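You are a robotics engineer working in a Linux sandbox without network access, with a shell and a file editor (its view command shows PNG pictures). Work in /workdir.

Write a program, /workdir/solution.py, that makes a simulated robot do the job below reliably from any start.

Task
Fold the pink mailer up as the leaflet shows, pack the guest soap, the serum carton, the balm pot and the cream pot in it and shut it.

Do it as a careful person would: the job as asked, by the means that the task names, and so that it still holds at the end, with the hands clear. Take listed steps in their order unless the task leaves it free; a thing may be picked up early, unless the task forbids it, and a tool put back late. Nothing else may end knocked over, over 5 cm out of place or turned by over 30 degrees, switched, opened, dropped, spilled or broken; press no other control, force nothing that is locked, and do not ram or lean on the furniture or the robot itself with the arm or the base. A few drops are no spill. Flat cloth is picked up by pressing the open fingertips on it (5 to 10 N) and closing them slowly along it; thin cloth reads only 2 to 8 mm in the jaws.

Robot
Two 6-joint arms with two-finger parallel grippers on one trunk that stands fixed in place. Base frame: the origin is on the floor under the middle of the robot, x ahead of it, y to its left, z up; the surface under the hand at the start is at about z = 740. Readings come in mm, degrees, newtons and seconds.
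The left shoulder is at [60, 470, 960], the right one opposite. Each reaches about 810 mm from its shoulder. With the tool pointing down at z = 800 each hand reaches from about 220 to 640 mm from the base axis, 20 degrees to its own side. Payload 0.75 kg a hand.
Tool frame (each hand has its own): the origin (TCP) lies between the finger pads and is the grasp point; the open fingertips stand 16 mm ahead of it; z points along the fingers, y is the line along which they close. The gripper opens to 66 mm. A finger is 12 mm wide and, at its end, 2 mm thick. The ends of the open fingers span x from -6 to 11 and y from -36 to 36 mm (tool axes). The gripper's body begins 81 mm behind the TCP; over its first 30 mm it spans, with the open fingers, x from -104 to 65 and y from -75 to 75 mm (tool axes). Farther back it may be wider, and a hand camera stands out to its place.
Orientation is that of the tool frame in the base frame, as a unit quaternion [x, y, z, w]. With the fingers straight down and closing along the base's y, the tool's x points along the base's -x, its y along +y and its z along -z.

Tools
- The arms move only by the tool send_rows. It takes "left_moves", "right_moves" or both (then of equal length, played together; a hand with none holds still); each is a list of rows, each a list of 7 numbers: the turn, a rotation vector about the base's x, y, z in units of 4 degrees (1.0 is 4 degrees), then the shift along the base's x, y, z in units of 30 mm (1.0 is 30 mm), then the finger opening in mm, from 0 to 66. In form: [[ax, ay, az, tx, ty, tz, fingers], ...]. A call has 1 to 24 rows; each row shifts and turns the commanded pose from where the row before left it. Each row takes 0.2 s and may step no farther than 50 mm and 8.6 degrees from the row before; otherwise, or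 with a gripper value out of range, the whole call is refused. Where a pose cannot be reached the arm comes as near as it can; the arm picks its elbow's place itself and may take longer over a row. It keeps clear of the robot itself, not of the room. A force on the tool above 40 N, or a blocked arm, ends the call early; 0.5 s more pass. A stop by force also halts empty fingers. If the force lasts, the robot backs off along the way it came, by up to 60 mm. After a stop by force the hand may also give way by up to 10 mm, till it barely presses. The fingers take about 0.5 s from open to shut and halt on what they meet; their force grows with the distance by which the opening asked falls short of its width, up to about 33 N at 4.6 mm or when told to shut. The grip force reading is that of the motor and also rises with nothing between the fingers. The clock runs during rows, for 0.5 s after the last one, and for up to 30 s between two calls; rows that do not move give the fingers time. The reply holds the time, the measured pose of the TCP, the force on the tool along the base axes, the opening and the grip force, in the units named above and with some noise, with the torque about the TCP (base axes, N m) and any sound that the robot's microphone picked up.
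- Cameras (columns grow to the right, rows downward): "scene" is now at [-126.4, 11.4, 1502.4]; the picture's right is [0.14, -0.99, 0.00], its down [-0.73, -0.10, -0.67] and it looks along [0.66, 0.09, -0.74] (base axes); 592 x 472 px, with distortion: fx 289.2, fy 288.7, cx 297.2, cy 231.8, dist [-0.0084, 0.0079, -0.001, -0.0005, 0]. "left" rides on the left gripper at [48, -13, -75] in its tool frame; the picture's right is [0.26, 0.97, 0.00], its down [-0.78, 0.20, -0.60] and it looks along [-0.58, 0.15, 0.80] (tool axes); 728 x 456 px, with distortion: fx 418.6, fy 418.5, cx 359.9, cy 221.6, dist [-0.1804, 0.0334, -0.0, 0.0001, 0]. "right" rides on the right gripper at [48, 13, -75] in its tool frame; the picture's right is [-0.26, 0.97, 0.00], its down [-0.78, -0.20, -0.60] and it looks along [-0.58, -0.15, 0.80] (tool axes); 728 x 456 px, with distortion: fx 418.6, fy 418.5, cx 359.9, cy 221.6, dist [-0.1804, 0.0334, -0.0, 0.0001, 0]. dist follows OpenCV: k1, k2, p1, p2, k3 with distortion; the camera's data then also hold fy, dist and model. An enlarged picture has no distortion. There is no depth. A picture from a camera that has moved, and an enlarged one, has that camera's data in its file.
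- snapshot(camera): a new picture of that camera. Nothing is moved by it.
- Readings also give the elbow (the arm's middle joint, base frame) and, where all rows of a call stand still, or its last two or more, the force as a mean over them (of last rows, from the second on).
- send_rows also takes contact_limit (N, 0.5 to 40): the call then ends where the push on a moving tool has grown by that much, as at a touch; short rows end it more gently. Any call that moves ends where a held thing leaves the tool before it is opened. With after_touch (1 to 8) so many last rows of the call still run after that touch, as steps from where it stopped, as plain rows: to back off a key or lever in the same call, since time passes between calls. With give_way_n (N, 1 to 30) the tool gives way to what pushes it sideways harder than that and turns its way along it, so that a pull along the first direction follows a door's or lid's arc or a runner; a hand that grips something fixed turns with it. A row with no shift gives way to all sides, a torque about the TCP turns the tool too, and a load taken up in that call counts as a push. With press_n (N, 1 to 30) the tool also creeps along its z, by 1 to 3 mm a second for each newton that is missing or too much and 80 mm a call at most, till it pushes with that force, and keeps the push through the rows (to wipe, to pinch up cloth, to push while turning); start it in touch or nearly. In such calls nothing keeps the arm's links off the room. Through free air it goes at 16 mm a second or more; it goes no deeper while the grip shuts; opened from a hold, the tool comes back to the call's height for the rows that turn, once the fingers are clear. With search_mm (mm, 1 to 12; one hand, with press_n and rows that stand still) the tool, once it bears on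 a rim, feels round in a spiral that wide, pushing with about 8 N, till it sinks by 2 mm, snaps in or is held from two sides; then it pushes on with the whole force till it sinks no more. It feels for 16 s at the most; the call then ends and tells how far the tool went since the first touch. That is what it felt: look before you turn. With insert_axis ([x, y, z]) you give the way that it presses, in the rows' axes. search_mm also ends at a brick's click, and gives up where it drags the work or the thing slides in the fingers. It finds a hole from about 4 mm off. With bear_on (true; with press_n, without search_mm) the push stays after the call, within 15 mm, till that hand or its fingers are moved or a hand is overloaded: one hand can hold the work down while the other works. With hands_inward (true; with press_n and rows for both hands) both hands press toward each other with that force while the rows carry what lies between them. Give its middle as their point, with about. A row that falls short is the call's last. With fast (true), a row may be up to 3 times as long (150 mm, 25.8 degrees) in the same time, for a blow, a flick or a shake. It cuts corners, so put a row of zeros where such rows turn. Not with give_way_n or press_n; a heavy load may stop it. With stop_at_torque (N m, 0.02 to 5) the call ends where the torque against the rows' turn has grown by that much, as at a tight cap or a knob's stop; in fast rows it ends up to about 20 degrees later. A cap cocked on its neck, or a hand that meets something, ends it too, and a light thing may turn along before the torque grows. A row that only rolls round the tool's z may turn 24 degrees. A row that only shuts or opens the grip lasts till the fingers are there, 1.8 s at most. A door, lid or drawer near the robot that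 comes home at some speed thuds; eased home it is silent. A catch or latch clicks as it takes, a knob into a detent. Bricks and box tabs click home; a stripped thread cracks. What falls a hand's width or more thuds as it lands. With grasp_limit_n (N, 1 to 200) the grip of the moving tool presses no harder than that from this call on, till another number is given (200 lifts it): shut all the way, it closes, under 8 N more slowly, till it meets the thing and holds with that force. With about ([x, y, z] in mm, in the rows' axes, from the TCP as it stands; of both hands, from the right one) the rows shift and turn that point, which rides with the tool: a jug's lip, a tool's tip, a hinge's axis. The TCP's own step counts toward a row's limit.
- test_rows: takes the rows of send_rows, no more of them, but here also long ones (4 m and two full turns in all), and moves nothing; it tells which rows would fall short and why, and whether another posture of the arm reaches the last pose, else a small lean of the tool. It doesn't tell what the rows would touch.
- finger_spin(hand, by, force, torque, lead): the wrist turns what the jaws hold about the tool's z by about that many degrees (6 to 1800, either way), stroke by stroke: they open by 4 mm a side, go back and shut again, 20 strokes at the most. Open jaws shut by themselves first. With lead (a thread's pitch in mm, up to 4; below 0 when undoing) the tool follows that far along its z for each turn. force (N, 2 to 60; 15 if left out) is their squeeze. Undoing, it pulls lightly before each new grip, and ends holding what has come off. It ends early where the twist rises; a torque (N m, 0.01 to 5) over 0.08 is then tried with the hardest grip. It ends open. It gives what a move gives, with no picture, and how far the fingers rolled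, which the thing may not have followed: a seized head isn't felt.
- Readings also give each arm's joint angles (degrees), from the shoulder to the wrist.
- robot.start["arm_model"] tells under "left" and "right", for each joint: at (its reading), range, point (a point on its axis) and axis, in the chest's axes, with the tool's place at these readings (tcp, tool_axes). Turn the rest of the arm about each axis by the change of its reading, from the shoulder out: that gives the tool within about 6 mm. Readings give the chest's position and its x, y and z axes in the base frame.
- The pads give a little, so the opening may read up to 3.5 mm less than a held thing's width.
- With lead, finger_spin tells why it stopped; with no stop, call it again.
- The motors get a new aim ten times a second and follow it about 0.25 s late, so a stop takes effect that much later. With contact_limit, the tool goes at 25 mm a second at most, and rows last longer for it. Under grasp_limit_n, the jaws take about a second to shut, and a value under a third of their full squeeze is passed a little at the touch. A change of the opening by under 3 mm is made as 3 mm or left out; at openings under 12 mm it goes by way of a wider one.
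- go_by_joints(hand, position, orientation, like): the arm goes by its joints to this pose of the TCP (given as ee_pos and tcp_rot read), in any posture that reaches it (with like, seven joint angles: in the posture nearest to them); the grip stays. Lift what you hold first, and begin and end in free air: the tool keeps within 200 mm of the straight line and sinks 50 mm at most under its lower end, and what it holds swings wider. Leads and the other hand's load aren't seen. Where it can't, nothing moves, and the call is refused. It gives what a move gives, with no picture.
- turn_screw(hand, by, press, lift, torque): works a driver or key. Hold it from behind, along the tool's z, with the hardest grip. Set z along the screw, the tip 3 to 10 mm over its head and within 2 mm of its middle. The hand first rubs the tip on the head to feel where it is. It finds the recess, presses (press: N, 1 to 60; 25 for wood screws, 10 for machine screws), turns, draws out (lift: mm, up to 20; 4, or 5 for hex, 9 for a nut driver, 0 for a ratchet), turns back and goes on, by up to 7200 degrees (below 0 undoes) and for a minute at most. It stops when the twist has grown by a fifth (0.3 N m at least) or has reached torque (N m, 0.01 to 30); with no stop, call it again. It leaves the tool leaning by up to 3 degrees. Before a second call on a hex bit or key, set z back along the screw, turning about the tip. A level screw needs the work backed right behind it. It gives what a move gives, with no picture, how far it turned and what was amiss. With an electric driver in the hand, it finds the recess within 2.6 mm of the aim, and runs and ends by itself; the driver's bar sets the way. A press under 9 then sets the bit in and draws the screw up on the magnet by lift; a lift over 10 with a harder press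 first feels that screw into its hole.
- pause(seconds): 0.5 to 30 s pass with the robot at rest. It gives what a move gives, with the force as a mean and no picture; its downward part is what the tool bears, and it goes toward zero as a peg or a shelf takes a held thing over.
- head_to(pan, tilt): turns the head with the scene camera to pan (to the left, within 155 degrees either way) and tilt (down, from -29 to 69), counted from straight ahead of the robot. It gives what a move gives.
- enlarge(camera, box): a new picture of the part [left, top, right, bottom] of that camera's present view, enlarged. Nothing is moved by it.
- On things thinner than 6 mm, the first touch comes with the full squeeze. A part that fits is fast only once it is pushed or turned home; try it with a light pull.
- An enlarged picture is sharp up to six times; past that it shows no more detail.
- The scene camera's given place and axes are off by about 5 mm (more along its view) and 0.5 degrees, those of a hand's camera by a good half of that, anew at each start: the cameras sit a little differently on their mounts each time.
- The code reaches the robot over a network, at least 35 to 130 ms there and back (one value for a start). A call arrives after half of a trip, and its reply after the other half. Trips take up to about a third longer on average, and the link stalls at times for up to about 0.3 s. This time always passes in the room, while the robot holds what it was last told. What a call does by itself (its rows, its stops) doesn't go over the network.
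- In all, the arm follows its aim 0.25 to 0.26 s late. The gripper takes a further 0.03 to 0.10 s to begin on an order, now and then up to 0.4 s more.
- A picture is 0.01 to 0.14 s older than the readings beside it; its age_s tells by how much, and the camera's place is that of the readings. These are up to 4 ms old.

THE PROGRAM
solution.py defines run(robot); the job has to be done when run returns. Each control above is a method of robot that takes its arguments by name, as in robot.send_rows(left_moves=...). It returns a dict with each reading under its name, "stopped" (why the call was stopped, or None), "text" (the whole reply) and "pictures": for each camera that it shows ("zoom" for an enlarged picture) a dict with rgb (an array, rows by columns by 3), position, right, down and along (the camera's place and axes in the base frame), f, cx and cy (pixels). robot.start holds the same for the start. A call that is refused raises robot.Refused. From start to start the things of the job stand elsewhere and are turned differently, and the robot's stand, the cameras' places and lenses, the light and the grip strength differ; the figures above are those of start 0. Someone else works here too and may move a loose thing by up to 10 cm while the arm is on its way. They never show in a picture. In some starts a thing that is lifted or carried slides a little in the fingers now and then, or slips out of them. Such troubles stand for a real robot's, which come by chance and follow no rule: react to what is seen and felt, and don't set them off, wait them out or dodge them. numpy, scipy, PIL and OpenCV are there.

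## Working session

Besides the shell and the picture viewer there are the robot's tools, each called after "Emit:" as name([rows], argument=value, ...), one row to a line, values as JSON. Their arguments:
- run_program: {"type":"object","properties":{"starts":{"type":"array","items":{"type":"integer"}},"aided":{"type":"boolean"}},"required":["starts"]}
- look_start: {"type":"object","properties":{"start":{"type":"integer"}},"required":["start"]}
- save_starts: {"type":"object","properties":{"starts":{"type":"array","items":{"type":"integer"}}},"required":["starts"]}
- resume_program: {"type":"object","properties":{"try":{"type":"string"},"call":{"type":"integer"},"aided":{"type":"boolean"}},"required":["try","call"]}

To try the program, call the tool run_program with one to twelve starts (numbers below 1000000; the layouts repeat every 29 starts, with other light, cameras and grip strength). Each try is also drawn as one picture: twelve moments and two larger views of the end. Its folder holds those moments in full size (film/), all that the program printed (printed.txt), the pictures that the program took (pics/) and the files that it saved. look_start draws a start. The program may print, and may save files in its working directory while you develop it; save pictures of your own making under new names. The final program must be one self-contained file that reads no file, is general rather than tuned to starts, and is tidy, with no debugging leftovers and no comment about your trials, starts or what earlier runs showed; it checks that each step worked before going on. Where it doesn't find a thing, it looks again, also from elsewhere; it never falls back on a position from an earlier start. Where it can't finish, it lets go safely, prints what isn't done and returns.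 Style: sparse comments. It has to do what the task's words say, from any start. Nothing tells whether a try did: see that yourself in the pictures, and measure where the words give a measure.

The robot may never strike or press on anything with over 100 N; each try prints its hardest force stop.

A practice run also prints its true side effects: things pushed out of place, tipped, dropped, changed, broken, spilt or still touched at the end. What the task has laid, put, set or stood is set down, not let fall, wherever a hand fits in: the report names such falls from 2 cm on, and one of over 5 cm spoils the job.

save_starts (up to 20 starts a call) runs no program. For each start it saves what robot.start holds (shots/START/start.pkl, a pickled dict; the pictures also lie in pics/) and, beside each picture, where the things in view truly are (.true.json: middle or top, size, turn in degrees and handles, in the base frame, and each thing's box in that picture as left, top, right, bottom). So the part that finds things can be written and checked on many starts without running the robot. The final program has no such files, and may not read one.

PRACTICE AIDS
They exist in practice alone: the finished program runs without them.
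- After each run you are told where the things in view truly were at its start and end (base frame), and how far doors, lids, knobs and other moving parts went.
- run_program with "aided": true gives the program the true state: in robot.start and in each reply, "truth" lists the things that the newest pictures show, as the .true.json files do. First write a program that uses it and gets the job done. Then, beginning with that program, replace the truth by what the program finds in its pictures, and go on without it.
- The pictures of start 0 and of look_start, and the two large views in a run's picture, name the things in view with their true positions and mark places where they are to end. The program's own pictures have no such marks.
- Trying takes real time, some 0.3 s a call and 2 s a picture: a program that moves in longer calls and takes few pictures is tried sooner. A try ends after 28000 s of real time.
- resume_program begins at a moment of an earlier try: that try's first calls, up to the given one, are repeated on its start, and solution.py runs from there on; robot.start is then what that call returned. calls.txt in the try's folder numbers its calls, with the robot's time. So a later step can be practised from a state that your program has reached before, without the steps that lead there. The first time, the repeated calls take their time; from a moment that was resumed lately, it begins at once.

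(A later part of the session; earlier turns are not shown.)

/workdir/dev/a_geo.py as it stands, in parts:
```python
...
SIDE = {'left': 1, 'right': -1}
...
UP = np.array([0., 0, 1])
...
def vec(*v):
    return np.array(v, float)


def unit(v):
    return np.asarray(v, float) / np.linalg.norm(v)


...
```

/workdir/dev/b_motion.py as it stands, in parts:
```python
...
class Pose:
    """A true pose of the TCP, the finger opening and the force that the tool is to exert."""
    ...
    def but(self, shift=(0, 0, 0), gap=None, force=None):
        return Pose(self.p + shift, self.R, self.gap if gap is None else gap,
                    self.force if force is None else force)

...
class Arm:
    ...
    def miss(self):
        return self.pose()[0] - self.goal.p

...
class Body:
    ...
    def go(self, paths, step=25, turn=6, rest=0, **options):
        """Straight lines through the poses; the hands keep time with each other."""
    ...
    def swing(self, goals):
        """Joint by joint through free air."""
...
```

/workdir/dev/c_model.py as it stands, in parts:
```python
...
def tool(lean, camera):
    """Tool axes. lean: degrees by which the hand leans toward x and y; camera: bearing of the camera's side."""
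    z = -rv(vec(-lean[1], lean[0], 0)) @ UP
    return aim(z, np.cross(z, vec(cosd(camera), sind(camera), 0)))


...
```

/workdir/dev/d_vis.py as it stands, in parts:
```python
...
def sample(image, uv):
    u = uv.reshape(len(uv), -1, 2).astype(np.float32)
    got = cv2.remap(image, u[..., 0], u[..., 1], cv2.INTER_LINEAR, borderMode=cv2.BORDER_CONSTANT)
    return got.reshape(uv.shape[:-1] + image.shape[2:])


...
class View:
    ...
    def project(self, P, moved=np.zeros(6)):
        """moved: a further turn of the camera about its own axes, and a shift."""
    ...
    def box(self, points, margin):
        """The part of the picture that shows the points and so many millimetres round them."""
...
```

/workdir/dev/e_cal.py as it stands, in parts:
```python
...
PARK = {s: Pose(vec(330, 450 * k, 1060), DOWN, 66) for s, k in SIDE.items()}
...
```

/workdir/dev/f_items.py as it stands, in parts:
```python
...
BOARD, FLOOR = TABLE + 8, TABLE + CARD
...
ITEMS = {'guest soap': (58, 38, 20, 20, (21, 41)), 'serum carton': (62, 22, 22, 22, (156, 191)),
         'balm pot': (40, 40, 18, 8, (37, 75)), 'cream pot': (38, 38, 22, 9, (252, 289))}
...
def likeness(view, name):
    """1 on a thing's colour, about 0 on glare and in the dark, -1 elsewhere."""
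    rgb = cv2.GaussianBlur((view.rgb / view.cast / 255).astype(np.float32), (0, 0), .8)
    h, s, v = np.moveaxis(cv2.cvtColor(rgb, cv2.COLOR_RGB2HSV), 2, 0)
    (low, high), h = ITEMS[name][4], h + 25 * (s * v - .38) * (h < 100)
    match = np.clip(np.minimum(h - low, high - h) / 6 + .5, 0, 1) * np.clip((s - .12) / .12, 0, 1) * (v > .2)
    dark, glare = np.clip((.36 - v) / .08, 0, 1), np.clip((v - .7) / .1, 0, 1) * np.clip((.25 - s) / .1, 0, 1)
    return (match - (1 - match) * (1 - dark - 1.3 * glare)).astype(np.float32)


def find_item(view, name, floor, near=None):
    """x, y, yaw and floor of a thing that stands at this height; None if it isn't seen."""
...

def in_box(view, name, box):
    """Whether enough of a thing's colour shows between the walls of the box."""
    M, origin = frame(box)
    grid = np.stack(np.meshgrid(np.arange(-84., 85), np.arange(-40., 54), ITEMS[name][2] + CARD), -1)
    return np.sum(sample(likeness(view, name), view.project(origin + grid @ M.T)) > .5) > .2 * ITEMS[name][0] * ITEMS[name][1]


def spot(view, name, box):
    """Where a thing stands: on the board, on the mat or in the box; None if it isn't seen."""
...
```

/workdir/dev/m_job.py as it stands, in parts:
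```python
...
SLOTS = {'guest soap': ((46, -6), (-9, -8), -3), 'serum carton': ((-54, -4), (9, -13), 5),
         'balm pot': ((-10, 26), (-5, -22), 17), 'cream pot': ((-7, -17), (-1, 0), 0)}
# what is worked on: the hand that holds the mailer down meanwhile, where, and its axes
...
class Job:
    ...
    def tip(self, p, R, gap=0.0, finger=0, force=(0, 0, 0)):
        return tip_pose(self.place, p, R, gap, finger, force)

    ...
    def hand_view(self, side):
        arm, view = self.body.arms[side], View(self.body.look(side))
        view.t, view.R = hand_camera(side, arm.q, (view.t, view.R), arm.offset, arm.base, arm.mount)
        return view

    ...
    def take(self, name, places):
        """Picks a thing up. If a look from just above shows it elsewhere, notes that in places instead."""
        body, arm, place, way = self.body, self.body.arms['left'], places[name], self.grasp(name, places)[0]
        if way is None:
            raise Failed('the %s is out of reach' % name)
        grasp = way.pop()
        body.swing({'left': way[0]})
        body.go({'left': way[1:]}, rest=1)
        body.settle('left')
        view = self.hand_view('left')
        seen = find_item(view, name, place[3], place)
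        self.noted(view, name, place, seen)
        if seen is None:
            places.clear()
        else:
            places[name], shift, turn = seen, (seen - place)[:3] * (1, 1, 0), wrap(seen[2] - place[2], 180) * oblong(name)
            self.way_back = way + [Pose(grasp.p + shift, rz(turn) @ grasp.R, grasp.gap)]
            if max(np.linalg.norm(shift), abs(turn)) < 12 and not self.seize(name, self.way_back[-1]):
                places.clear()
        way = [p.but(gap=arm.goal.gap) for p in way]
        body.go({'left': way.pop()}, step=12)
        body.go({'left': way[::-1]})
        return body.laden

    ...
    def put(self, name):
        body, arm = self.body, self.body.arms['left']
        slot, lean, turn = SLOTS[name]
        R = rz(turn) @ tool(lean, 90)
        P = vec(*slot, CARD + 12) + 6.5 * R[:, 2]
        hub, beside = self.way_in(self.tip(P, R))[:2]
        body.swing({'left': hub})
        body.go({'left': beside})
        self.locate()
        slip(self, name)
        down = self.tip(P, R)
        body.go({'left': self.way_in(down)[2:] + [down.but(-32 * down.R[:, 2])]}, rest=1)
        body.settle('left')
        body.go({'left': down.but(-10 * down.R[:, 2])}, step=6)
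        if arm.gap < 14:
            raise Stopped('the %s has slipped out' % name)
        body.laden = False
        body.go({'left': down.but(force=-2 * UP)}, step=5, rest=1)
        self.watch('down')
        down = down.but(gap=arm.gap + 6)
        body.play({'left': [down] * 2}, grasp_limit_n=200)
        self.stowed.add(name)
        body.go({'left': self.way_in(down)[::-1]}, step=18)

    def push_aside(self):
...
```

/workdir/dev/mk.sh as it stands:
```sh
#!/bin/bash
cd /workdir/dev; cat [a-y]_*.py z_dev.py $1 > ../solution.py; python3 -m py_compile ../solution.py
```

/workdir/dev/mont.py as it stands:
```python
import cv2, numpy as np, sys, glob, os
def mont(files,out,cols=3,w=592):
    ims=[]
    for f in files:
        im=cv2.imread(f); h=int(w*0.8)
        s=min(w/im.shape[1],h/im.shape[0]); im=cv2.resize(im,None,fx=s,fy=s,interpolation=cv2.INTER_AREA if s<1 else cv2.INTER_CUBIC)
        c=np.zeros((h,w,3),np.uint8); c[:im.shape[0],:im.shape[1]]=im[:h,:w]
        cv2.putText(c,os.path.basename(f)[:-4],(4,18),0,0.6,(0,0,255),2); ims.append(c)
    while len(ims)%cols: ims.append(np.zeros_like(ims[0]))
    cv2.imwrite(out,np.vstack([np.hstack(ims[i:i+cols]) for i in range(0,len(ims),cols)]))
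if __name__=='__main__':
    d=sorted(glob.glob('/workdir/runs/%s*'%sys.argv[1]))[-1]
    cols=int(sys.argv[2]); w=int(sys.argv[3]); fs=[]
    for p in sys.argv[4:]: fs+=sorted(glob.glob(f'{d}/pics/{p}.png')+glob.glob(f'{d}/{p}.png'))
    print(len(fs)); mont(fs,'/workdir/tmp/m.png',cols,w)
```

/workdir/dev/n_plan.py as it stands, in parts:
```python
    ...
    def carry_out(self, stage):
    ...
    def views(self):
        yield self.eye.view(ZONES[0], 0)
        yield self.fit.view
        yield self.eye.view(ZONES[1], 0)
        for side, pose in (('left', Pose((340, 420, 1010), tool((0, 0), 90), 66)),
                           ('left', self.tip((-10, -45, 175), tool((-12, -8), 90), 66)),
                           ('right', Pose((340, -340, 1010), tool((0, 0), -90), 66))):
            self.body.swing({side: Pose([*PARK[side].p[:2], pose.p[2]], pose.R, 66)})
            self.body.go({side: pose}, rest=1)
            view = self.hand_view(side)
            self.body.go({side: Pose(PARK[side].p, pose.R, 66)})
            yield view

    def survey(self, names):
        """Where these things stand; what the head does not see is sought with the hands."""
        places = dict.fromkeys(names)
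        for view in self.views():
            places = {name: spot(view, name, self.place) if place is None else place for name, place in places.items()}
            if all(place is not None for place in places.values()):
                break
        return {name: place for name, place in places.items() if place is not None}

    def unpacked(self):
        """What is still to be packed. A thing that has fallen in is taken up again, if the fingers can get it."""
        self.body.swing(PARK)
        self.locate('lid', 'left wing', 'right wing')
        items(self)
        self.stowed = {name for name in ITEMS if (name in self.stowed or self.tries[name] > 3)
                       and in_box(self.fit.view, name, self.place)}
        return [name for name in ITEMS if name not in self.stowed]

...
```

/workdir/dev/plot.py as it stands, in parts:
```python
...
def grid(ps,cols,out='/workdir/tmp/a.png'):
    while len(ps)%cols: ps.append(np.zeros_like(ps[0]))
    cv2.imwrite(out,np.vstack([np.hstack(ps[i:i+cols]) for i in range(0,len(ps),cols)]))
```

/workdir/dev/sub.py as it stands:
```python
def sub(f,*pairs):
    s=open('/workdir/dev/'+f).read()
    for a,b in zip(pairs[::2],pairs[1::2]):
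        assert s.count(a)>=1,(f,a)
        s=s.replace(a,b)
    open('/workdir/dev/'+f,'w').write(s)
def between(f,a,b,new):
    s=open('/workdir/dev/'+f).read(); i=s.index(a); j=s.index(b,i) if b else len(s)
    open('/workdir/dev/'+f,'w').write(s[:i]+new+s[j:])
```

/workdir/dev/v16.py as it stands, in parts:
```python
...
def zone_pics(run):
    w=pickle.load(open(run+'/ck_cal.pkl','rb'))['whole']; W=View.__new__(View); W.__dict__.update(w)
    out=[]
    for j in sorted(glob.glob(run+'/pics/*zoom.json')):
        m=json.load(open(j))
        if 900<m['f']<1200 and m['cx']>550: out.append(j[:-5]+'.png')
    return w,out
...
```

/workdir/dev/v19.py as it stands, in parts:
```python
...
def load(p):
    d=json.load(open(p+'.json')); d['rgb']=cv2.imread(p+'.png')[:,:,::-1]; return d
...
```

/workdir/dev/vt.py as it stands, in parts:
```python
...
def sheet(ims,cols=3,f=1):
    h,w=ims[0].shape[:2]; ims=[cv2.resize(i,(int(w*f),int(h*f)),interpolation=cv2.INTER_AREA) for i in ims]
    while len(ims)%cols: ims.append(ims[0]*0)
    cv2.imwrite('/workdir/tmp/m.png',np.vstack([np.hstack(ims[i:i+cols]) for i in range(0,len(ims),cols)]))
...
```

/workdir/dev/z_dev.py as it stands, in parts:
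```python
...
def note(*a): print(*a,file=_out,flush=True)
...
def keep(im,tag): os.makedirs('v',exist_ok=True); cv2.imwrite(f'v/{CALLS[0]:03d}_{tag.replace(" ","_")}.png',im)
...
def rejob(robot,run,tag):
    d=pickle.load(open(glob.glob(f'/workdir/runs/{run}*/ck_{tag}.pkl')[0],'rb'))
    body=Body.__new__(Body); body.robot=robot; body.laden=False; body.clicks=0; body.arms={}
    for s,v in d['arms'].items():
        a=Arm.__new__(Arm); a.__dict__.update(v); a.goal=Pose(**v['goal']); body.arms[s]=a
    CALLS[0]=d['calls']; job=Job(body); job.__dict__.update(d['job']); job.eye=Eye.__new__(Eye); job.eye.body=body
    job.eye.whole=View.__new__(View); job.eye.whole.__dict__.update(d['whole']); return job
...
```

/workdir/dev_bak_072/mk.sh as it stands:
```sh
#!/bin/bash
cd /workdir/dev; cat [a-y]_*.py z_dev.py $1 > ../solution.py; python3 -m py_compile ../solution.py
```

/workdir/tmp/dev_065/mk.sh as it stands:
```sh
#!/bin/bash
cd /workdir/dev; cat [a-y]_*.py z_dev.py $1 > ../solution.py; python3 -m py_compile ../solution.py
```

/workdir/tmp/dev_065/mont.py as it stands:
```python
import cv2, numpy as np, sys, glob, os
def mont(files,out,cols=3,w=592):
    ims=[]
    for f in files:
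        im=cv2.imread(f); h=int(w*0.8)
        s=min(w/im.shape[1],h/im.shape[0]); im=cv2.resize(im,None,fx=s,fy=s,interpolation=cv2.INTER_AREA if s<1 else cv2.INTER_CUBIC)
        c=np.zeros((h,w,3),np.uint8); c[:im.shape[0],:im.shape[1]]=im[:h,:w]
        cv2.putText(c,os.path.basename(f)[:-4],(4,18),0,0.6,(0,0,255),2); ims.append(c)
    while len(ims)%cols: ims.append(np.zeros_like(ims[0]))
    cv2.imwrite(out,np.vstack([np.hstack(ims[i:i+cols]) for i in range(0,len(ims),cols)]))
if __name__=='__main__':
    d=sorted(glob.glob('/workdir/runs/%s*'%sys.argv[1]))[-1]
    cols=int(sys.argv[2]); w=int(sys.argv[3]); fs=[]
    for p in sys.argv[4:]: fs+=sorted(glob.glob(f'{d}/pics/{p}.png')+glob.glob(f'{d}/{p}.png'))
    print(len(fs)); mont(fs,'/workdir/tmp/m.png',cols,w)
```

View /workdir/tmp/m.png

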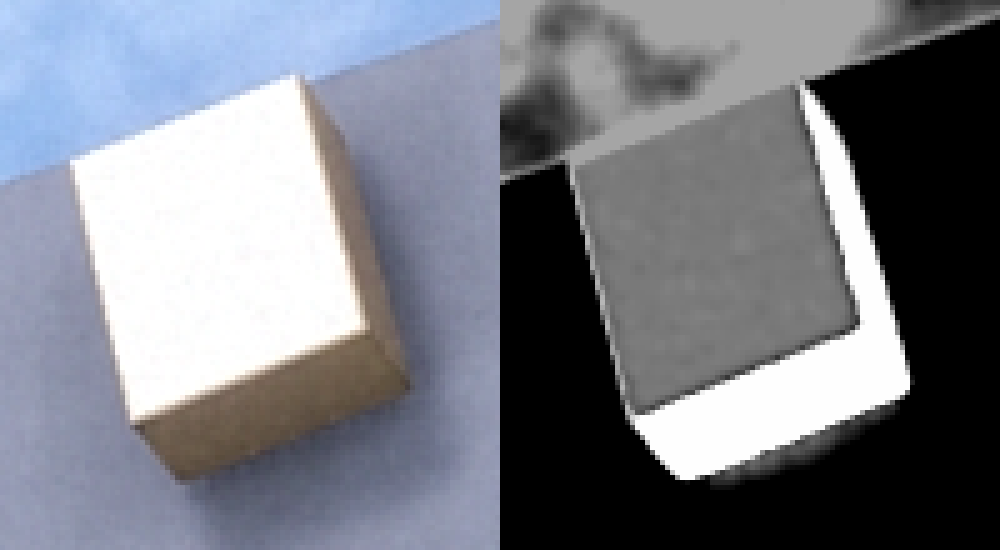

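```bash
cd /workdir/dev; cat v16.py vt.py sub.py; ls /workdir/shots | wc -l
```

```text
from vt import *
# all survey pictures of runs: zone-0 zooms
def zone_pics(run):
    w=pickle.load(open(run+'/ck_cal.pkl','rb'))['whole']; W=View.__new__(View); W.__dict__.update(w)
    out=[]
    for j in sorted(glob.glob(run+'/pics/*zoom.json')):
        m=json.load(open(j))
        if 900<m['f']<1200 and m['cx']>550: out.append(j[:-5]+'.png')
    return w,out
if __name__=='__main__':
  for run in sorted(glob.glob('/workdir/runs/'+sys.argv[1])):
    if not os.path.exists(run+'/ck_cal.pkl'): continue
    w,fs=zone_pics(run)
    if not fs: continue
    for f in fs[:2]:
        v=load(f); v.R,v.t=w['R'],w['t']; v.cast=w.get('cast',v.cast)
        hsv=cv2.cvtColor(cv2.GaussianBlur((v.rgb/v.cast/255).astype(np.float32),(0,0),.8),cv2.COLOR_RGB2HSV); h,s,val=np.moveaxis(hsv,2,0); o=[]
        m=((h>10)&(h<85)&(s>.2)&(val>.3)).astype(np.uint8); n,L,st,ce=cv2.connectedComponentsWithStats(m)
        for i in 1+np.argsort(-st[1:,4])[:3]:
            if st[i,4]>400: o.append(f"a{st[i,4]} h{np.percentile(h[L==i],(10,50,90)).round()} s{np.median(s[L==i]):.2f} v{np.median(val[L==i]):.2f}")
        print(run[-11:],f[-12:-9],v.cast.round(2).tolist(),[int(find_item(v,n,BOARD) is not None) for n in ITEMS],*o)
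import glob,json,pickle,time,sys,os
G={}; exec(''.join(open(f'/workdir/dev/{f}').read() for f in('a_geo.py','b_motion.py','c_model.py','d_vis.py','e_cal.py','f_items.py','m_job.py')),G); globals().update(G)
np.set_printoptions(precision=1,suppress=True,linewidth=190)
def load(f): return View({**json.load(open(f[:-4]+'.json')),'rgb':cv2.imread(f)[:,:,::-1]})
def draw(F,tag='',z=1):
    im=cv2.resize(F.view.rgb[:,:,::-1],None,fx=z,fy=z,interpolation=cv2.INTER_CUBIC).copy(); _,_,uv,n,off,sh,la=F.probe(F.x,2)
    for p,s,l in zip(uv,sh,la): cv2.circle(im,tuple(int(v) for v in (p+.5)*z*8-4),10,(0,255,0) if s else (0,0,255) if l else (0,255,255),-1,cv2.LINE_AA,3)
    cv2.putText(im,tag,(3,16),0,.6,(0,0,255),2); return im
def sheet(ims,cols=3,f=1):
    h,w=ims[0].shape[:2]; ims=[cv2.resize(i,(int(w*f),int(h*f)),interpolation=cv2.INTER_AREA) for i in ims]
    while len(ims)%cols: ims.append(ims[0]*0)
    cv2.imwrite('/workdir/tmp/m.png',np.vstack([np.hstack(ims[i:i+cols]) for i in range(0,len(ims),cols)]))
FLAT={n:0. for n in PANELS}
def sub(f,*pairs):
    s=open('/workdir/dev/'+f).read()
    for a,b in zip(pairs[::2],pairs[1::2]):
        assert s.count(a)>=1,(f,a)
        s=s.replace(a,b)
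    open('/workdir/dev/'+f,'w').write(s)
def between(f,a,b,new):
    s=open('/workdir/dev/'+f).read(); i=s.index(a); j=s.index(b,i) if b else len(s)
    open('/workdir/dev/'+f,'w').write(s[:i]+new+s[j:])
29
```

```bash
cd /workdir/dev; export OMP_NUM_THREADS=1; python3 - <<'E'
from sub import *
sub('f_items.py',
"""    dark, glare = np.clip((.36 - v) / .08, 0, 1), np.clip((v - .7) / .1, 0, 1) * np.clip((.25 - s) / .1, 0, 1)
""","""    dark = np.clip((.36 - v) / .08, 0, 1)
    glare = np.maximum(np.clip((v - .7) / .1, 0, 1) * np.clip((.25 - s) / .1, 0, 1), view.rgb.min(2) > 230)
""",
'''def in_box(view, name, box):
    """Whether enough of a thing's colour shows between the walls of the box."""''',
'''def in_box(view, name, box, slot=None):
    """Whether enough of a thing's colour shows between the walls of the box; at its slot, glare counts too."""''',
"""    return np.sum(sample(likeness(view, name), view.project(origin + grid @ M.T)) > .5) > .2 * ITEMS[name][0] * ITEMS[name][1]
""","""    like = sample(likeness(view, name), view.project(origin + grid @ M.T))
    if slot is not None:
        like += .3 * (np.linalg.norm(grid[..., :2] - slot, axis=2) < 18)
    return np.sum(like > .5) > .2 * ITEMS[name][0] * ITEMS[name][1]
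""")
between('n_plan.py',"        for side, pose in (('left', Pose((340, 420","    def survey(",
"""        for side, y in (*product(['left'], (540, 440, 340, 240, 150, 70)), ('right', -340), ('right', -230)):
            pose = Pose((370, y, 1015), tool((0, 0), 90 * SIDE[side]), 66)
            parked = Pose(PARK[side].p, pose.R, 66)
            self.body.swing({side: parked})
            self.body.go({side: pose}, rest=1)
            view = self.hand_view(side)
            self.body.go({side: parked})
            yield view

""")
sub('n_plan.py',
"""        self.stowed = {name for name in ITEMS if (name in self.stowed or self.tries[name] > 3)
                       and in_box(self.fit.view, name, self.place)}
""","""        self.stowed = {name for name in self.stowed if in_box(self.fit.view, name, self.place, SLOTS[name][0])}
        self.stowed |= {name for name in ITEMS if self.tries[name] > 3 and in_box(self.fit.view, name, self.place)}
""")
sub('m_job.py',"'cream pot': ((-7, -17)","'cream pot': ((-7, -22)",
"""        self.noted(view, name, place, seen)
        if seen is None:
""","""        self.noted(view, name, place, seen)
        if seen is None and self.tries[name] > 2:
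            seen = place
        if seen is None:
""",
"""        body.go({'left': down.but(force=-2 * UP)}, step=5, rest=1)
        self.watch('down')
""","""        body.go({'left': down.but(force=-2 * UP)}, step=5, rest=1)
        self.watch('down')
        if arm.miss()[2] > 4.5:  # it has met a neighbour
            above, down = down.but(20 * UP), self.tip(P + 6 * unit((*slot, 0) - vec(-8, 3, 0)), R)
            body.go({'left': [above, down.but(20 * UP), down.but(force=-2 * UP)]}, step=5, rest=1)
            self.watch('again')
""")
E
grep -h "put down" ../runs/081*/out.txt | sed 's/  */ /g' | awk '{print}' | grep -o "m\[.*\]F" | tr -d 'm[]F' | awk '{print $3}' | sort -n | uniq -c
cat > v21.py <<'E'
from v16 import *
for run in sorted(glob.glob('/workdir/runs/0[78]*')):
    if not os.path.exists(run+'/ck_cal.pkl'): continue
    w,fs=zone_pics(run)
    for f in fs[1:3]:
        v=load(f); v.R,v.t=w['R'],w['t']; v.cast=w.get('cast',v.cast)
        print(run[-11:],f[-12:-9],*[None if p is None else p[:3].round().astype(int).tolist() for n in ITEMS for p in [find_item(v,n,BOARD)]])
E
python3 v21.py
```

```text
      6 -1
      4 0
      9 1
     11 2
      3 3
      2 4
      1 6
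/072_start0 465 [242, 338, 91] [334, 245, 82] [238, 245, 36] [337, 335, 36]
/072_start0 568 None None None None
072_start10 467 [552, 168, 97] [450, 251, 88] [545, 261, 48] [456, 161, 0]
072_start10 562 None None None None
072_start26 486 [535, 276, 0] [442, 185, 170] [442, 281, 24] [532, 180, 24]
/072_start8 477 [362, 337, 150] [236, 305, 141] [283, 387, 0] [311, 256, 0]
/072_start8 572 None None None None
/073_start1 428 [329, 366, 89] [419, 271, 80] [323, 274, 0] [424, 361, 24]
/073_start2 414 [413, 216, 80] [338, 324, 71] [432, 307, 12] [319, 236, 12]
/073_start2 443 [326, 101, 4] [339, 324, 71] [432, 307, 12] [319, 236, 12]
073_start20 425 [396, 296, 81] [472, 190, 73] [377, 206, 36] [490, 278, 24]
073_start20 434 [436, 230, 79] [473, 190, 72] [377, 206, 36] [490, 278, 24]
073_start28 463 [565, 227, 167] [454, 160, 158] [477, 253, 24] [540, 135, 24]
/073_start3 447 [311, 434, 85] [394, 333, 76] [298, 343, 36] [406, 422, 48]
/073_start4 417 [366, 363, -2] [270, 275, 169] [274, 370, 12] [360, 268, 0]
/073_start4 478 None None [274, 370, 0] [359, 346, 48]
/073_start6 418 [328, 270, 146] [457, 294, 137] [403, 215, 36] [384, 347, 12]
/073_start7 424 [338, 303, 78] [268, 413, 69] [362, 393, 12] [245, 327, 0]
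/073_start7 500 None None [362, 393, 36] None
081_start11 419 [332, 347, 1] [424, 438, -8] [425, 343, 36] [334, 442, 36]
081_start11 463 None [426, 438, 164] [425, 343, 0] [334, 442, 36]
081_start12 429 [270, 368, 144] [399, 388, 136] [343, 311, 0] [329, 444, 24]
081_start13 442 [332, 441, 28] [290, 316, 18] [247, 402, 48] [372, 353, 36]
081_start13 463 [332, 441, 28] [290, 316, 18] [247, 402, 12] [372, 353, 12]
081_start14 467 [404, 447, 41] [396, 319, 34] [334, 392, 12] [466, 374, 24]
081_start14 558 None None None [361, 304, 36]
081_start15 427 [307, 436, 76] [373, 323, 67] [280, 348, 24] [399, 409, 0]
081_start15 436 [289, 412, 76] [373, 323, 67] [280, 348, 12] [399, 409, 0]
081_start16 424 [332, 279, 16] [397, 391, 6] [423, 299, 12] None
081_start17 475 [528, 334, 134] [396, 339, 125] [467, 404, 36] [455, 270, 12]
081_start18 428 [464, 318, 133] [332, 324, 124] [403, 389, 24] [391, 255, 12]
/081_start5 409 [433, 228, 4] [519, 326, 174] [525, 230, 48] [430, 324, 36]
/081_start9 403 [425, 331, 94] [327, 418, 85] [423, 424, 24] [329, 329, 48]
/081_start9 438 None [375, 387, 82] [424, 424, 24] [329, 329, 48]
```

```bash
cd /workdir/dev; export OMP_NUM_THREADS=1; cat > v20.py <<'E'
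from v16 import *
run='/workdir/runs/081_start16'; w,fs=zone_pics(run); v=load(run+'/pics/424_zoom.png'); v.R,v.t=w['R'],w['t']; v.cast=w['cast']; print(v.cast*100)
like=likeness(v,'cream pot'); u=v.project(vec(312,374,765)[None])[0].astype(int)
crop=np.s_[u[1]-45:u[1]+45,u[0]-50:u[0]+50]
hsv=cv2.cvtColor(cv2.GaussianBlur((v.rgb/v.cast/255).astype(np.float32),(0,0),.8),cv2.COLOR_RGB2HSV)
for d in (-18,-10,0,8,14,18): p=(u[1]+d,u[0]+8); print(v.rgb[p],hsv[p]*(1,100,100),like[p])
im=np.hstack([v.rgb[crop][:,:,::-1],np.dstack([((like[crop]+1)*127).clip(0,255).astype(np.uint8)]*3)])
cv2.imwrite('/workdir/tmp/m.png',cv2.resize(im,None,fx=4,fy=4,interpolation=0))
E
python3 v20.py; grep "survey\|hover" ../runs/081_start16/out.txt | sed 's/  */ /g'
```

```text
[ 93.6  95.4 110.9]
[194 178 225] [306.2  10.4  76.5] -0.14986354
[183 167 210] [320.2  10.   76.4] -0.17256385
[212 197 229] [349.1   9.1  83.4] 0.29999995
[177 160 208] [305.3  11.2  74.4] -0.4217798
[125 100 180] [270.5  33.6  63.9] 1.0
[ 71  53 129] [260.8  53.6  45.1] 1.0
382 survey guest[332, 279, 16, 748]e[-0.9 -1.1 0.6]r25 serum[397, 391, 6, 748]e[-3. -2.2 0. ]r26 balm [423, 299, 12, 748]e[-1.2 -0.8 -0. ]r27 cream[312, 371, 36, 748]e[-0.3 -2.6 0. ]r30
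387 hover guest soap [1. 0.2 0. ] e[ 0.1 -0.9 0.6]
407 hover serum carton [2.7 0.7 0. ] e[-0.3 -1.6 0. ]
428 hover balm pot [ 2.1 -0.3 0. ] e[ 0.9 -1. -0. ]
448 hover cream pot [ 23.4 -34.7 -12. ] e[ 0.1 -1.2 0. ]
454 hover cream pot [-0.2 0.3 0. ] e[-0.1 -0.9 0. ]
```

View /workdir/tmp/m.png

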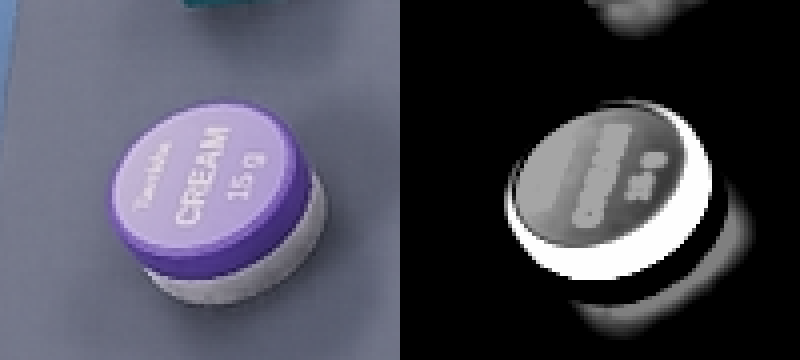

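```bash
cd /workdir/dev; cat > e3.py <<'E'
def run(robot):
    job=rejob(robot,'081_start13','wings'); job.fit=1
    job.unpacked()
    for i,v in enumerate(job.views()):
        note('view',i,*[None if p is None else p.round().astype(int).tolist() for n in ITEMS for p in [spot(v,n,job.place)]]); keep(v.rgb[:,:,::-1],'view')
    job.carry_out(job.pack)
    for i,v in enumerate(job.views()):
        note('view',i,*[None if p is None else p.round().astype(int).tolist() for n in ITEMS for p in [spot(v,n,job.place)]]); keep(v.rgb[:,:,::-1],'wiew')
    job.carry_out(job.shut)
E
./mk.sh e3.py
```

```text
(no output)
```

Emit:
resume_program(try="081_start13", call=391, aided=true)

```text
start 13: the program crashed; ended at 947 s after 129 calls; force stops 0; side effects: none; picture: runs/082_start13/film.png
truly, at the start (base frame, mm): pink mailer middle [333.0, -95.0, 741.0], turned -110.0 degrees; guest soap middle [337.0, 444.0, 758.0], turned -153.0 degrees; pink mailer inside top [337.0, -96.0, 743.0], turned -110.0 degrees; serum carton middle [296.0, 319.0, 759.0], turned -162.0 degrees; balm pot middle [252.0, 405.0, 757.0], turned -147.0 degrees; cream pot middle [378.0, 357.0, 759.0], turned -169.0 degrees; pink mailer left front ear middle [294.0, 42.0, 741.0], turned to -0.0 degrees (shut 90.0, open 0.0); pink mailer left outer wall middle [375.0, 20.0, 741.0], turned to -0.0 degrees (shut 90.0, open 0.0); pink mailer left wall top middle [387.0, 51.0, 741.0], turned to 0.0 degrees (shut 90.0, open 0.0); pink mailer front wall middle [253.0, -65.0, 741.0], turned to 0.0 degrees (shut 90.0, open 0.0); pink mailer left inner wall middle [397.0, 80.0, 741.0], turned to 0.0 degrees (shut 90.0, open 0.0); sample board middle [315.0, 382.0, 744.0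], turned -157.0 degrees; pink mailer left back ear middle [452.0, -16.0, 741.0], turned to 0.0 degrees (shut 90.0, open 0.0); mailer leaflet middle [592.0, 295.0, 873.0], turned -90.0 degrees; pink mailer back wall middle [414.0, -124.0, 741.0], turned to -0.0 degrees (shut 90.0, open 0.0); pink mailer right front ear middle [215.0, -174.0, 741.0], turned to -0.0 degrees (shut 90.0, open 0.0)
truly, at the end (base frame, mm): pink mailer middle [364.0, -16.0, 741.0], turned -98.0 degrees; guest soap middle [354.0, -65.0, 753.0], turned 168.0 degrees; pink mailer inside top [368.0, -17.0, 743.0], turned -98.0 degrees; serum carton middle [364.0, 37.0, 754.0], turned -5.0 degrees; balm pot middle [388.0, -11.0, 752.0], turned -5.0 degrees; cream pot middle [378.0, 357.0, 759.0], turned -169.0 degrees; orange cloth middle [294.0, -523.0, 765.0], its own corners [[380.0, -498.0, 745.0], [362.0, -568.0, 745.0], [328.0, -565.0, 750.0], [233.0, -440.0, 745.0]], 26% lying open; sample board middle [315.0, 382.0, 744.0], turned -157.0 degrees; cloth tray middle [310.0, -525.0, 752.0], turned -90.0 degrees; mailer leaflet middle [598.0, 292.0, 873.0], turned -89.0 degrees; pink mailer right lid wing middle [389.0, -101.0, 856.0], turned to 94.8 degrees (shut 90.0, open 0.0); pink mailer right wall top middle [351.0, -105.0, 800.0], turned to 84.9 degrees (shut 90.0, open 0.0); pink mailer right outer wall middle [350.0, -108.0, 771.0], turned to 89.5 degrees (shut 90.0, open 0.0); pink mailer tuck flap middle [424.0, -25.0, 935.0], turned to 1.0 degrees (shut 90.0, open 0.0)
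truly, parts that move: pink mailer left front ear turns from 90 (shut) to 0 (open) degrees: -0 at the start, -70.2 to 172 on the way, 89.5 at the end; pink mailer left outer wall turns from 90 (shut) to 0 (open) degrees: -0 at the start, -0.1 to 90.5 on the way, 89.5 at the end; pink mailer left wall top turns from 90 (shut) to 0 (open) degrees: 0 at the start, 0 to 98 on the way, 88.2 at the end; pink mailer front wall turns from 90 (shut) to 0 (open) degrees: 0 at the start, 0 to 158.7 on the way, 90.2 at the end; pink mailer left inner wall turns from 90 (shut) to 0 (open) degrees: 0 at the start, 0 to 110.9 on the way, 91.1 at the end; pink mailer left back ear turns from 90 (shut) to 0 (open) degrees: 0 at the start, -48.8 to 167.6 on the way, 89.5 at the end; pink mailer back wall turns from 90 (shut) to 0 (open) degrees: -0 at the start, -0 to 155.1 on the way, 89.3 at the end; pink mailer right front ear turns from 90 (shut) to 0 (open) degrees: -0 at the start, -70.2 to 154.1 on the way, 89.5 at the end
Traceback (most recent call last):
  File "solution.py", line 1959, in run
    job.carry_out(job.pack)
    ~~~~~~~~~~~~~^^^^^^^^^^
  File "solution.py", line 1611, in carry_out
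    return stage()
  File "solution.py", line 1785, in pack
    while todo := self.unpacked():
                  ~~~~~~~~~~~~~^^
  File "solution.py", line 1780, in unpacked
    self.stowed = {name for name in self.stowed if in_box(self.fit.view, name, self.place, SLOTS[name][0])}
                                                   ~~~~~~^^^^^^^^^^^^^^^^^^^^^^^^^^^^^^^^^^^^^^^^^^^^^^^^^
  File "solution.py", line 859, in in_box
    like += .3 * (np.linalg.norm(grid[..., :2] - slot, axis=2) < 18)
ValueError: non-broadcastable output operand with shape (94,169,1) doesn't match the broadcast shape (94,169,2)
```

```bash
cd /workdir/dev; python3 -c "
from sub import *
sub('f_items.py','- slot, axis=2)','- slot, axis=-1)')"; ./mk.sh e3.py; W=200 ./l.sh 082 13; python3 mont.py 082_start13 4 1400 'v/*view*'
```

```text
-- 13
393 unpacked [356 -19 -98] e[-9.1 -3.1 0.9] 232-2 lid=0 Lwing=95/95 Rtop=90/85 Rwing=96/95 
 guest[-449, -103, 18]y-55t0 serum[-319, -123, 19]y-64t0 balm [-397, -180, 17]y-49t0 cream[-370, -48, 19]y-71t0 |
view 0 [332, 441, 28, 748] [290, 316, 18, 748] [247, 402, 48, 748] [372, 353, 12, 748]
view 1 None None None None
view 2 None None None None
view 3 None [298, 311, 18, 748] [348, 439, 48, 748] None
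view 4 [622, 428, 132, 748] [248, -23, 104, 740] [253, 400, 48, 748] None
view 5 None [294, 314, 17, 748] [604, 53, 24, 748] None
view 6 None [327, -224, 146, 740] None None
view 7 None [330, -203, 24, 740] [621, 222, 36, 748] None
view 8 None [312, -168, 194, 740] [606, 104, 36, 748] None
view 9 [332, 438, 163, 748] [290, 314, 20, 748] [247, 397, 24, 748] [371, 349, 36, 748]
view 10 [331, 439, 26, 748] [290, 316, 21, 748] [247, 399, 12, 748] None
429 unpacked [357 -19 -98] e[-7.7 -3.2 -0.1] 235-2 lid=0 Lwing=95 Rtop=90/85 Rwing=97/95 
 guest[-451, -94, 18]y-55t0 serum[-321, -116, 19]y-64t0 balm [-400, -172, 17]y-49t0 cream[-371, -41, 19]y-71t0 |
430 survey guest[332, 441, 28, 748]e[-4.8 -3.3 0.6]r25 serum[290, 316, 18, 748]e[-5.8 -2.8 0]r30 balm [247, 402, 48, 748]e[-5 -3 0.]r30 cream[372, 353, 12, 748]e[-6.4 -3.8 0]r24
433 hover guest soap None 
437 unpacked [357 -19 -98] e[-7.8 -3.2 -0.1] 233-2 lid=0 Lwing=95 Rtop=90/85 Rwing=97/95 
 guest[-451, -94, 18]y-55t0 serum[-321, -116, 19]y-64t0 balm [-400, -172, 17]y-49t0 cream[-371, -41, 19]y-71t0 |
438 survey guest[332, 441, 28, 748]e[-4.9 -3.3 0.6]r25 serum[290, 316, 18, 748]e[-6.1 -3.1 0]r30 balm [247, 402, 48, 748]e[-5 -3 0.]r30 cream[372, 353, 12, 748]e[-6.3 -3.9 0]r24
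441 hover guest soap None 
445 unpacked [357 -19 -98] e[-7.6 -3.2 -0] 234-2 lid=0 Lwing=95 Rtop=90/85 Rwing=96/95 
 guest[-451, -94, 18]y-55t0 serum[-321, -116, 19]y-64t0 balm [-400, -172, 17]y-49t0 cream[-371, -40, 19]y-71t0 |
446 survey guest[332, 441, 28, 748]e[-4.9 -3.3 0.8]r25 serum[290, 316, 18, 748]e[-6.1 -3.1 0]r30 balm [247, 402, 48, 748]e[-4.9 -2.9 0]r30 cream[372, 353, 12, 748]e[-6.3 -3.9 0]r24
450 hover guest soap None 
 gap 37.4 [-0.7 1.6 -0.3]
461 put [356 -19 -98] e[-7.6 -2.9 -0.2] 233-2 
 put down l:m[1 0 0]F[-3 -3 3]g37
471 hover serum carton [5.7 1.5 0] e[-0.4 -1.5 0]
 gap 21.3 [1.1 0.2 -0.7]
481 put [356 -19 -98] e[-7.5 -2.9 -0.2] 220-2 
 put down l:m[0 -2 0]F[-1 -1 4]g21
492 hover balm pot [6.4 0.7 -36] e[1.5 -2.3 -0]
 gap 38.9 [1.5 0.3 1.4]
502 put [356 -19 -98] e[-7.5 -2.9 -0.3] 219-2 
 put down l:m[-1 -1 0]F[-3 -3 6]g39
516 hover cream pot None 
520 unpacked [357 -19 -99] e[-9.4 -3.3 0.9] 224-2 lid=1 Lwing=95 Rtop=90/85 Rwing=96/95 
 guest[50, -4, 13]y87t0 serum[-52, -11, 14]y-86t0 balm [-8, 21, 12]y-86t0 cream[-370, -50, 19]y-70t0 |
10
```

View /workdir/tmp/m.png

```text
read_image /workdir/tmp/m.png failed: ret.returncode=1, ret.stderr=b'convert: the picture is 5600x3360 pixels; each side may be at most 4096\n'
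```

```bash
cd /workdir/dev; export OMP_NUM_THREADS=1; cat > v20.py <<'E'
from vt import *
fs=sorted(glob.glob('/workdir/runs/082_start13/pics/*_left.png')+glob.glob('/workdir/runs/082_start13/pics/*_right.png')); ims=[]
for f in fs:
    v=load(f); print(f[-13:],v.cast*100)
    im=v.rgb[:,:,::-1].copy(); cv2.putText(im,f[-13:],(3,30),0,1,(0,0,255),2); ims.append(im)
sheet(ims,4,.5)
E
python3 v20.py
```

```text
/448_left.png [ 92.1  97.2 110.5]
/452_left.png [ 91.9  96.7 110.7]
/456_left.png [ 92.5  96.2 111.1]
/460_left.png [ 92.7  95.6 111.6]
/464_left.png [ 93.3  95.4 111.4]
/469_left.png [ 92.8  95.3 112. ]
473_right.png [ 93.6  95.4 110.7]
477_right.png [ 94.   95.2 110.7]
/484_left.png [ 93.4  96.  110.4]
/493_left.png [ 93.4  96.  110.3]
/502_left.png [ 93.4  96.1 110.3]
/524_left.png [ 91.2  95.2 113.9]
/546_left.png [ 92.7  95.1 112.3]
/571_left.png [ 91.1  94.2 113.8]
```

View /workdir/tmp/m.png

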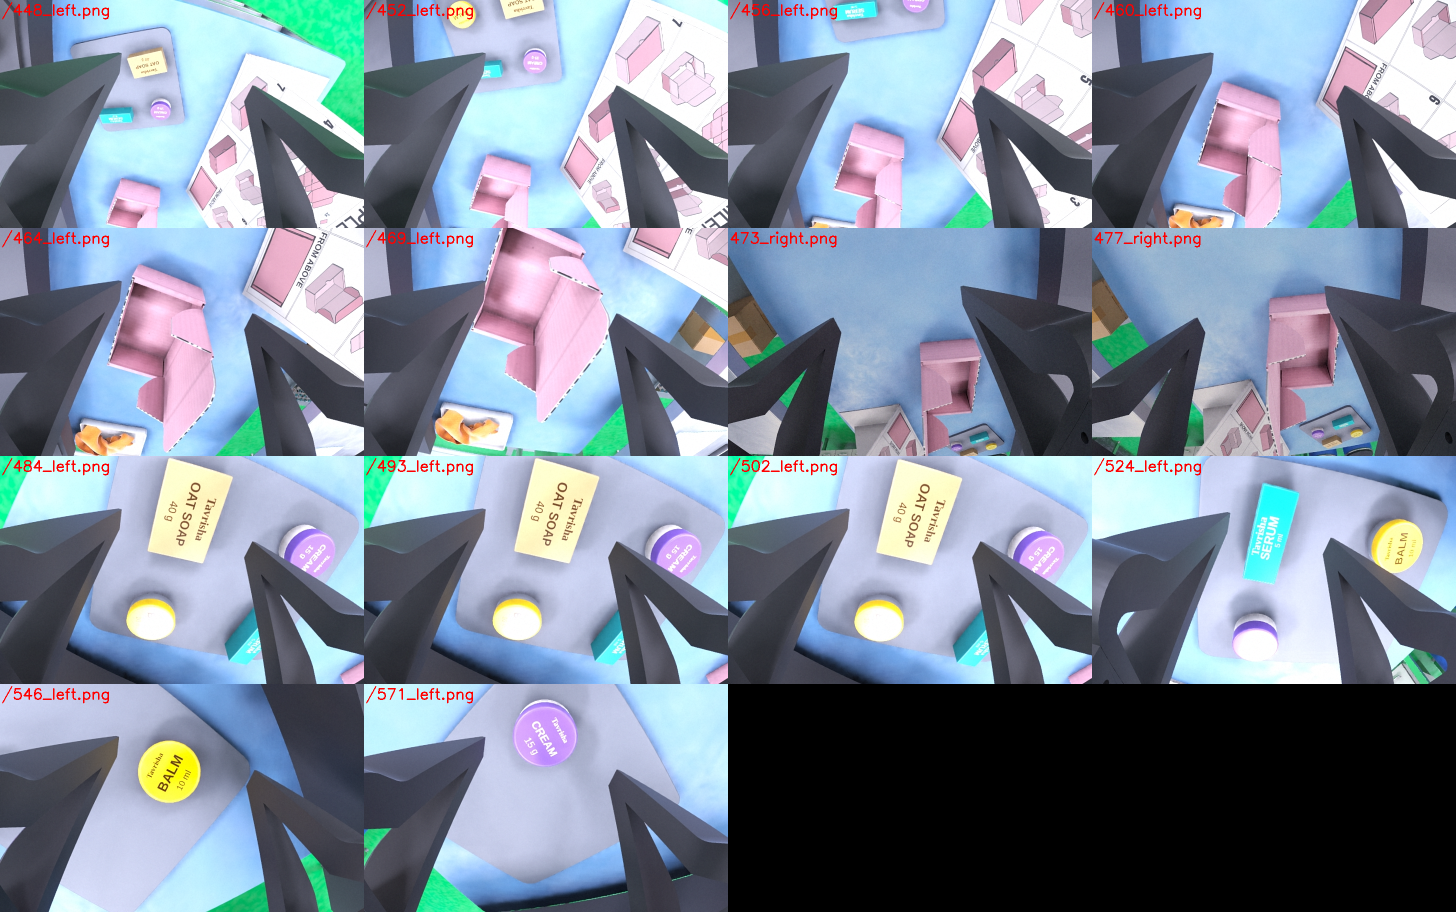

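Emit:
save_starts(starts=[1000,1001,1002,1003,1004,1005,1006,1007,1008,1009,1010,1011,1012,1013,1014,1015,1016,1017,1018,1019])

```text
shots/1000: start.pkl, pics/000_scene.true.json, pics/000_right.true.json, pics/000_left.true.json
shots/1001: start.pkl, pics/000_scene.true.json, pics/000_right.true.json, pics/000_left.true.json
shots/1002: start.pkl, pics/000_scene.true.json, pics/000_right.true.json, pics/000_left.true.json
shots/1003: start.pkl, pics/000_scene.true.json, pics/000_right.true.json, pics/000_left.true.json
shots/1004: start.pkl, pics/000_scene.true.json, pics/000_right.true.json, pics/000_left.true.json
shots/1005: start.pkl, pics/000_scene.true.json, pics/000_right.true.json, pics/000_left.true.json
shots/1006: start.pkl, pics/000_scene.true.json, pics/000_right.true.json, pics/000_left.true.json
shots/1007: start.pkl, pics/000_scene.true.json, pics/000_right.true.json, pics/000_left.true.json
shots/1008: start.pkl, pics/000_scene.true.json, pics/000_right.true.json, pics/000_left.true.json
shots/1009: start.pkl, pics/000_scene.true.json, pics/000_right.true.json, pics/000_left.true.json
shots/1010: start.pkl, pics/000_scene.true.json, pics/000_right.true.json, pics/000_left.true.json
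shots/1011: start.pkl, pics/000_scene.true.json, pics/000_right.true.json, pics/000_left.true.json
shots/1012: start.pkl, pics/000_scene.true.json, pics/000_right.true.json, pics/000_left.true.json
shots/1013: start.pkl, pics/000_scene.true.json, pics/000_right.true.json, pics/000_left.true.json
shots/1014: start.pkl, pics/000_scene.true.json, pics/000_right.true.json, pics/000_left.true.json
shots/1015: start.pkl, pics/000_scene.true.json, pics/000_right.true.json, pics/000_left.true.json
shots/1016: start.pkl, pics/000_scene.true.json, pics/000_right.true.json, pics/000_left.true.json
shots/1017: start.pkl, pics/000_scene.true.json, pics/000_right.true.json, pics/000_left.true.json
shots/1018: start.pkl, pics/000_scene.true.json, pics/000_right.true.json, pics/000_left.true.json
shots/1019: start.pkl, pics/000_scene.true.json, pics/000_right.true.json, pics/000_left.true.json
```

Emit:
save_starts(starts=[1020,1021,1022,1023,1024,1025,1026,1027,1028,1029,1030,1031,1032,1033,1034,1035,1036,1037,1038,1039])

```text
shots/1020: start.pkl, pics/000_scene.true.json, pics/000_right.true.json, pics/000_left.true.json
shots/1021: start.pkl, pics/000_scene.true.json, pics/000_right.true.json, pics/000_left.true.json
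shots/1022: start.pkl, pics/000_scene.true.json, pics/000_right.true.json, pics/000_left.true.json
shots/1023: start.pkl, pics/000_scene.true.json, pics/000_right.true.json, pics/000_left.true.json
shots/1024: start.pkl, pics/000_scene.true.json, pics/000_right.true.json, pics/000_left.true.json
shots/1025: start.pkl, pics/000_scene.true.json, pics/000_right.true.json, pics/000_left.true.json
shots/1026: start.pkl, pics/000_scene.true.json, pics/000_right.true.json, pics/000_left.true.json
shots/1027: start.pkl, pics/000_scene.true.json, pics/000_right.true.json, pics/000_left.true.json
shots/1028: start.pkl, pics/000_scene.true.json, pics/000_right.true.json, pics/000_left.true.json
shots/1029: start.pkl, pics/000_scene.true.json, pics/000_right.true.json, pics/000_left.true.json
shots/1030: start.pkl, pics/000_scene.true.json, pics/000_right.true.json, pics/000_left.true.json
shots/1031: start.pkl, pics/000_scene.true.json, pics/000_right.true.json, pics/000_left.true.json
shots/1032: start.pkl, pics/000_scene.true.json, pics/000_right.true.json, pics/000_left.true.json
shots/1033: start.pkl, pics/000_scene.true.json, pics/000_right.true.json, pics/000_left.true.json
shots/1034: start.pkl, pics/000_scene.true.json, pics/000_right.true.json, pics/000_left.true.json
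shots/1035: start.pkl, pics/000_scene.true.json, pics/000_right.true.json, pics/000_left.true.json
shots/1036: start.pkl, pics/000_scene.true.json, pics/000_right.true.json, pics/000_left.true.json
shots/1037: start.pkl, pics/000_scene.true.json, pics/000_right.true.json, pics/000_left.true.json
shots/1038: start.pkl, pics/000_scene.true.json, pics/000_right.true.json, pics/000_left.true.json
shots/1039: start.pkl, pics/000_scene.true.json, pics/000_right.true.json, pics/000_left.true.json
```

Emit:
save_starts(starts=[1040,1041,1042,1043,1044,1045,1046,1047,1048,1049,1050,1051,1052,1053,1054,1055,1056,1057,1058,1059])

```text
shots/1040: start.pkl, pics/000_scene.true.json, pics/000_right.true.json, pics/000_left.true.json
shots/1041: start.pkl, pics/000_scene.true.json, pics/000_right.true.json, pics/000_left.true.json
shots/1042: start.pkl, pics/000_scene.true.json, pics/000_right.true.json, pics/000_left.true.json
shots/1043: start.pkl, pics/000_scene.true.json, pics/000_right.true.json, pics/000_left.true.json
shots/1044: start.pkl, pics/000_scene.true.json, pics/000_right.true.json, pics/000_left.true.json
shots/1045: start.pkl, pics/000_scene.true.json, pics/000_right.true.json, pics/000_left.true.json
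shots/1046: start.pkl, pics/000_scene.true.json, pics/000_right.true.json, pics/000_left.true.json
shots/1047: start.pkl, pics/000_scene.true.json, pics/000_right.true.json, pics/000_left.true.json
shots/1048: start.pkl, pics/000_scene.true.json, pics/000_right.true.json, pics/000_left.true.json
shots/1049: start.pkl, pics/000_scene.true.json, pics/000_right.true.json, pics/000_left.true.json
shots/1050: start.pkl, pics/000_scene.true.json, pics/000_right.true.json, pics/000_left.true.json
shots/1051: start.pkl, pics/000_scene.true.json, pics/000_right.true.json, pics/000_left.true.json
shots/1052: start.pkl, pics/000_scene.true.json, pics/000_right.true.json, pics/000_left.true.json
shots/1053: start.pkl, pics/000_scene.true.json, pics/000_right.true.json, pics/000_left.true.json
shots/1054: start.pkl, pics/000_scene.true.json, pics/000_right.true.json, pics/000_left.true.json
shots/1055: start.pkl, pics/000_scene.true.json, pics/000_right.true.json, pics/000_left.true.json
shots/1056: start.pkl, pics/000_scene.true.json, pics/000_right.true.json, pics/000_left.true.json
shots/1057: start.pkl, pics/000_scene.true.json, pics/000_right.true.json, pics/000_left.true.json
shots/1058: start.pkl, pics/000_scene.true.json, pics/000_right.true.json, pics/000_left.true.json
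shots/1059: start.pkl, pics/000_scene.true.json, pics/000_right.true.json, pics/000_left.true.json
```

Emit:
save_starts(starts=[1060,1061,1062,1063,1064,1065,1066,1067,1068,1069,1070,1071,1072,1073,1074,1075,1076,1077,1078,1079])

```text
shots/1060: start.pkl, pics/000_scene.true.json, pics/000_right.true.json, pics/000_left.true.json
shots/1061: start.pkl, pics/000_scene.true.json, pics/000_right.true.json, pics/000_left.true.json
shots/1062: start.pkl, pics/000_scene.true.json, pics/000_right.true.json, pics/000_left.true.json
shots/1063: start.pkl, pics/000_scene.true.json, pics/000_right.true.json, pics/000_left.true.json
shots/1064: start.pkl, pics/000_scene.true.json, pics/000_right.true.json, pics/000_left.true.json
shots/1065: start.pkl, pics/000_scene.true.json, pics/000_right.true.json, pics/000_left.true.json
shots/1066: start.pkl, pics/000_scene.true.json, pics/000_right.true.json, pics/000_left.true.json
shots/1067: start.pkl, pics/000_scene.true.json, pics/000_right.true.json, pics/000_left.true.json
shots/1068: start.pkl, pics/000_scene.true.json, pics/000_right.true.json, pics/000_left.true.json
shots/1069: start.pkl, pics/000_scene.true.json, pics/000_right.true.json, pics/000_left.true.json
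shots/1070: start.pkl, pics/000_scene.true.json, pics/000_right.true.json, pics/000_left.true.json
shots/1071: start.pkl, pics/000_scene.true.json, pics/000_right.true.json, pics/000_left.true.json
shots/1072: start.pkl, pics/000_scene.true.json, pics/000_right.true.json, pics/000_left.true.json
shots/1073: start.pkl, pics/000_scene.true.json, pics/000_right.true.json, pics/000_left.true.json
shots/1074: start.pkl, pics/000_scene.true.json, pics/000_right.true.json, pics/000_left.true.json
shots/1075: start.pkl, pics/000_scene.true.json, pics/000_right.true.json, pics/000_left.true.json
shots/1076: start.pkl, pics/000_scene.true.json, pics/000_right.true.json, pics/000_left.true.json
shots/1077: start.pkl, pics/000_scene.true.json, pics/000_right.true.json, pics/000_left.true.json
shots/1078: start.pkl, pics/000_scene.true.json, pics/000_right.true.json, pics/000_left.true.json
shots/1079: start.pkl, pics/000_scene.true.json, pics/000_right.true.json, pics/000_left.true.json
```

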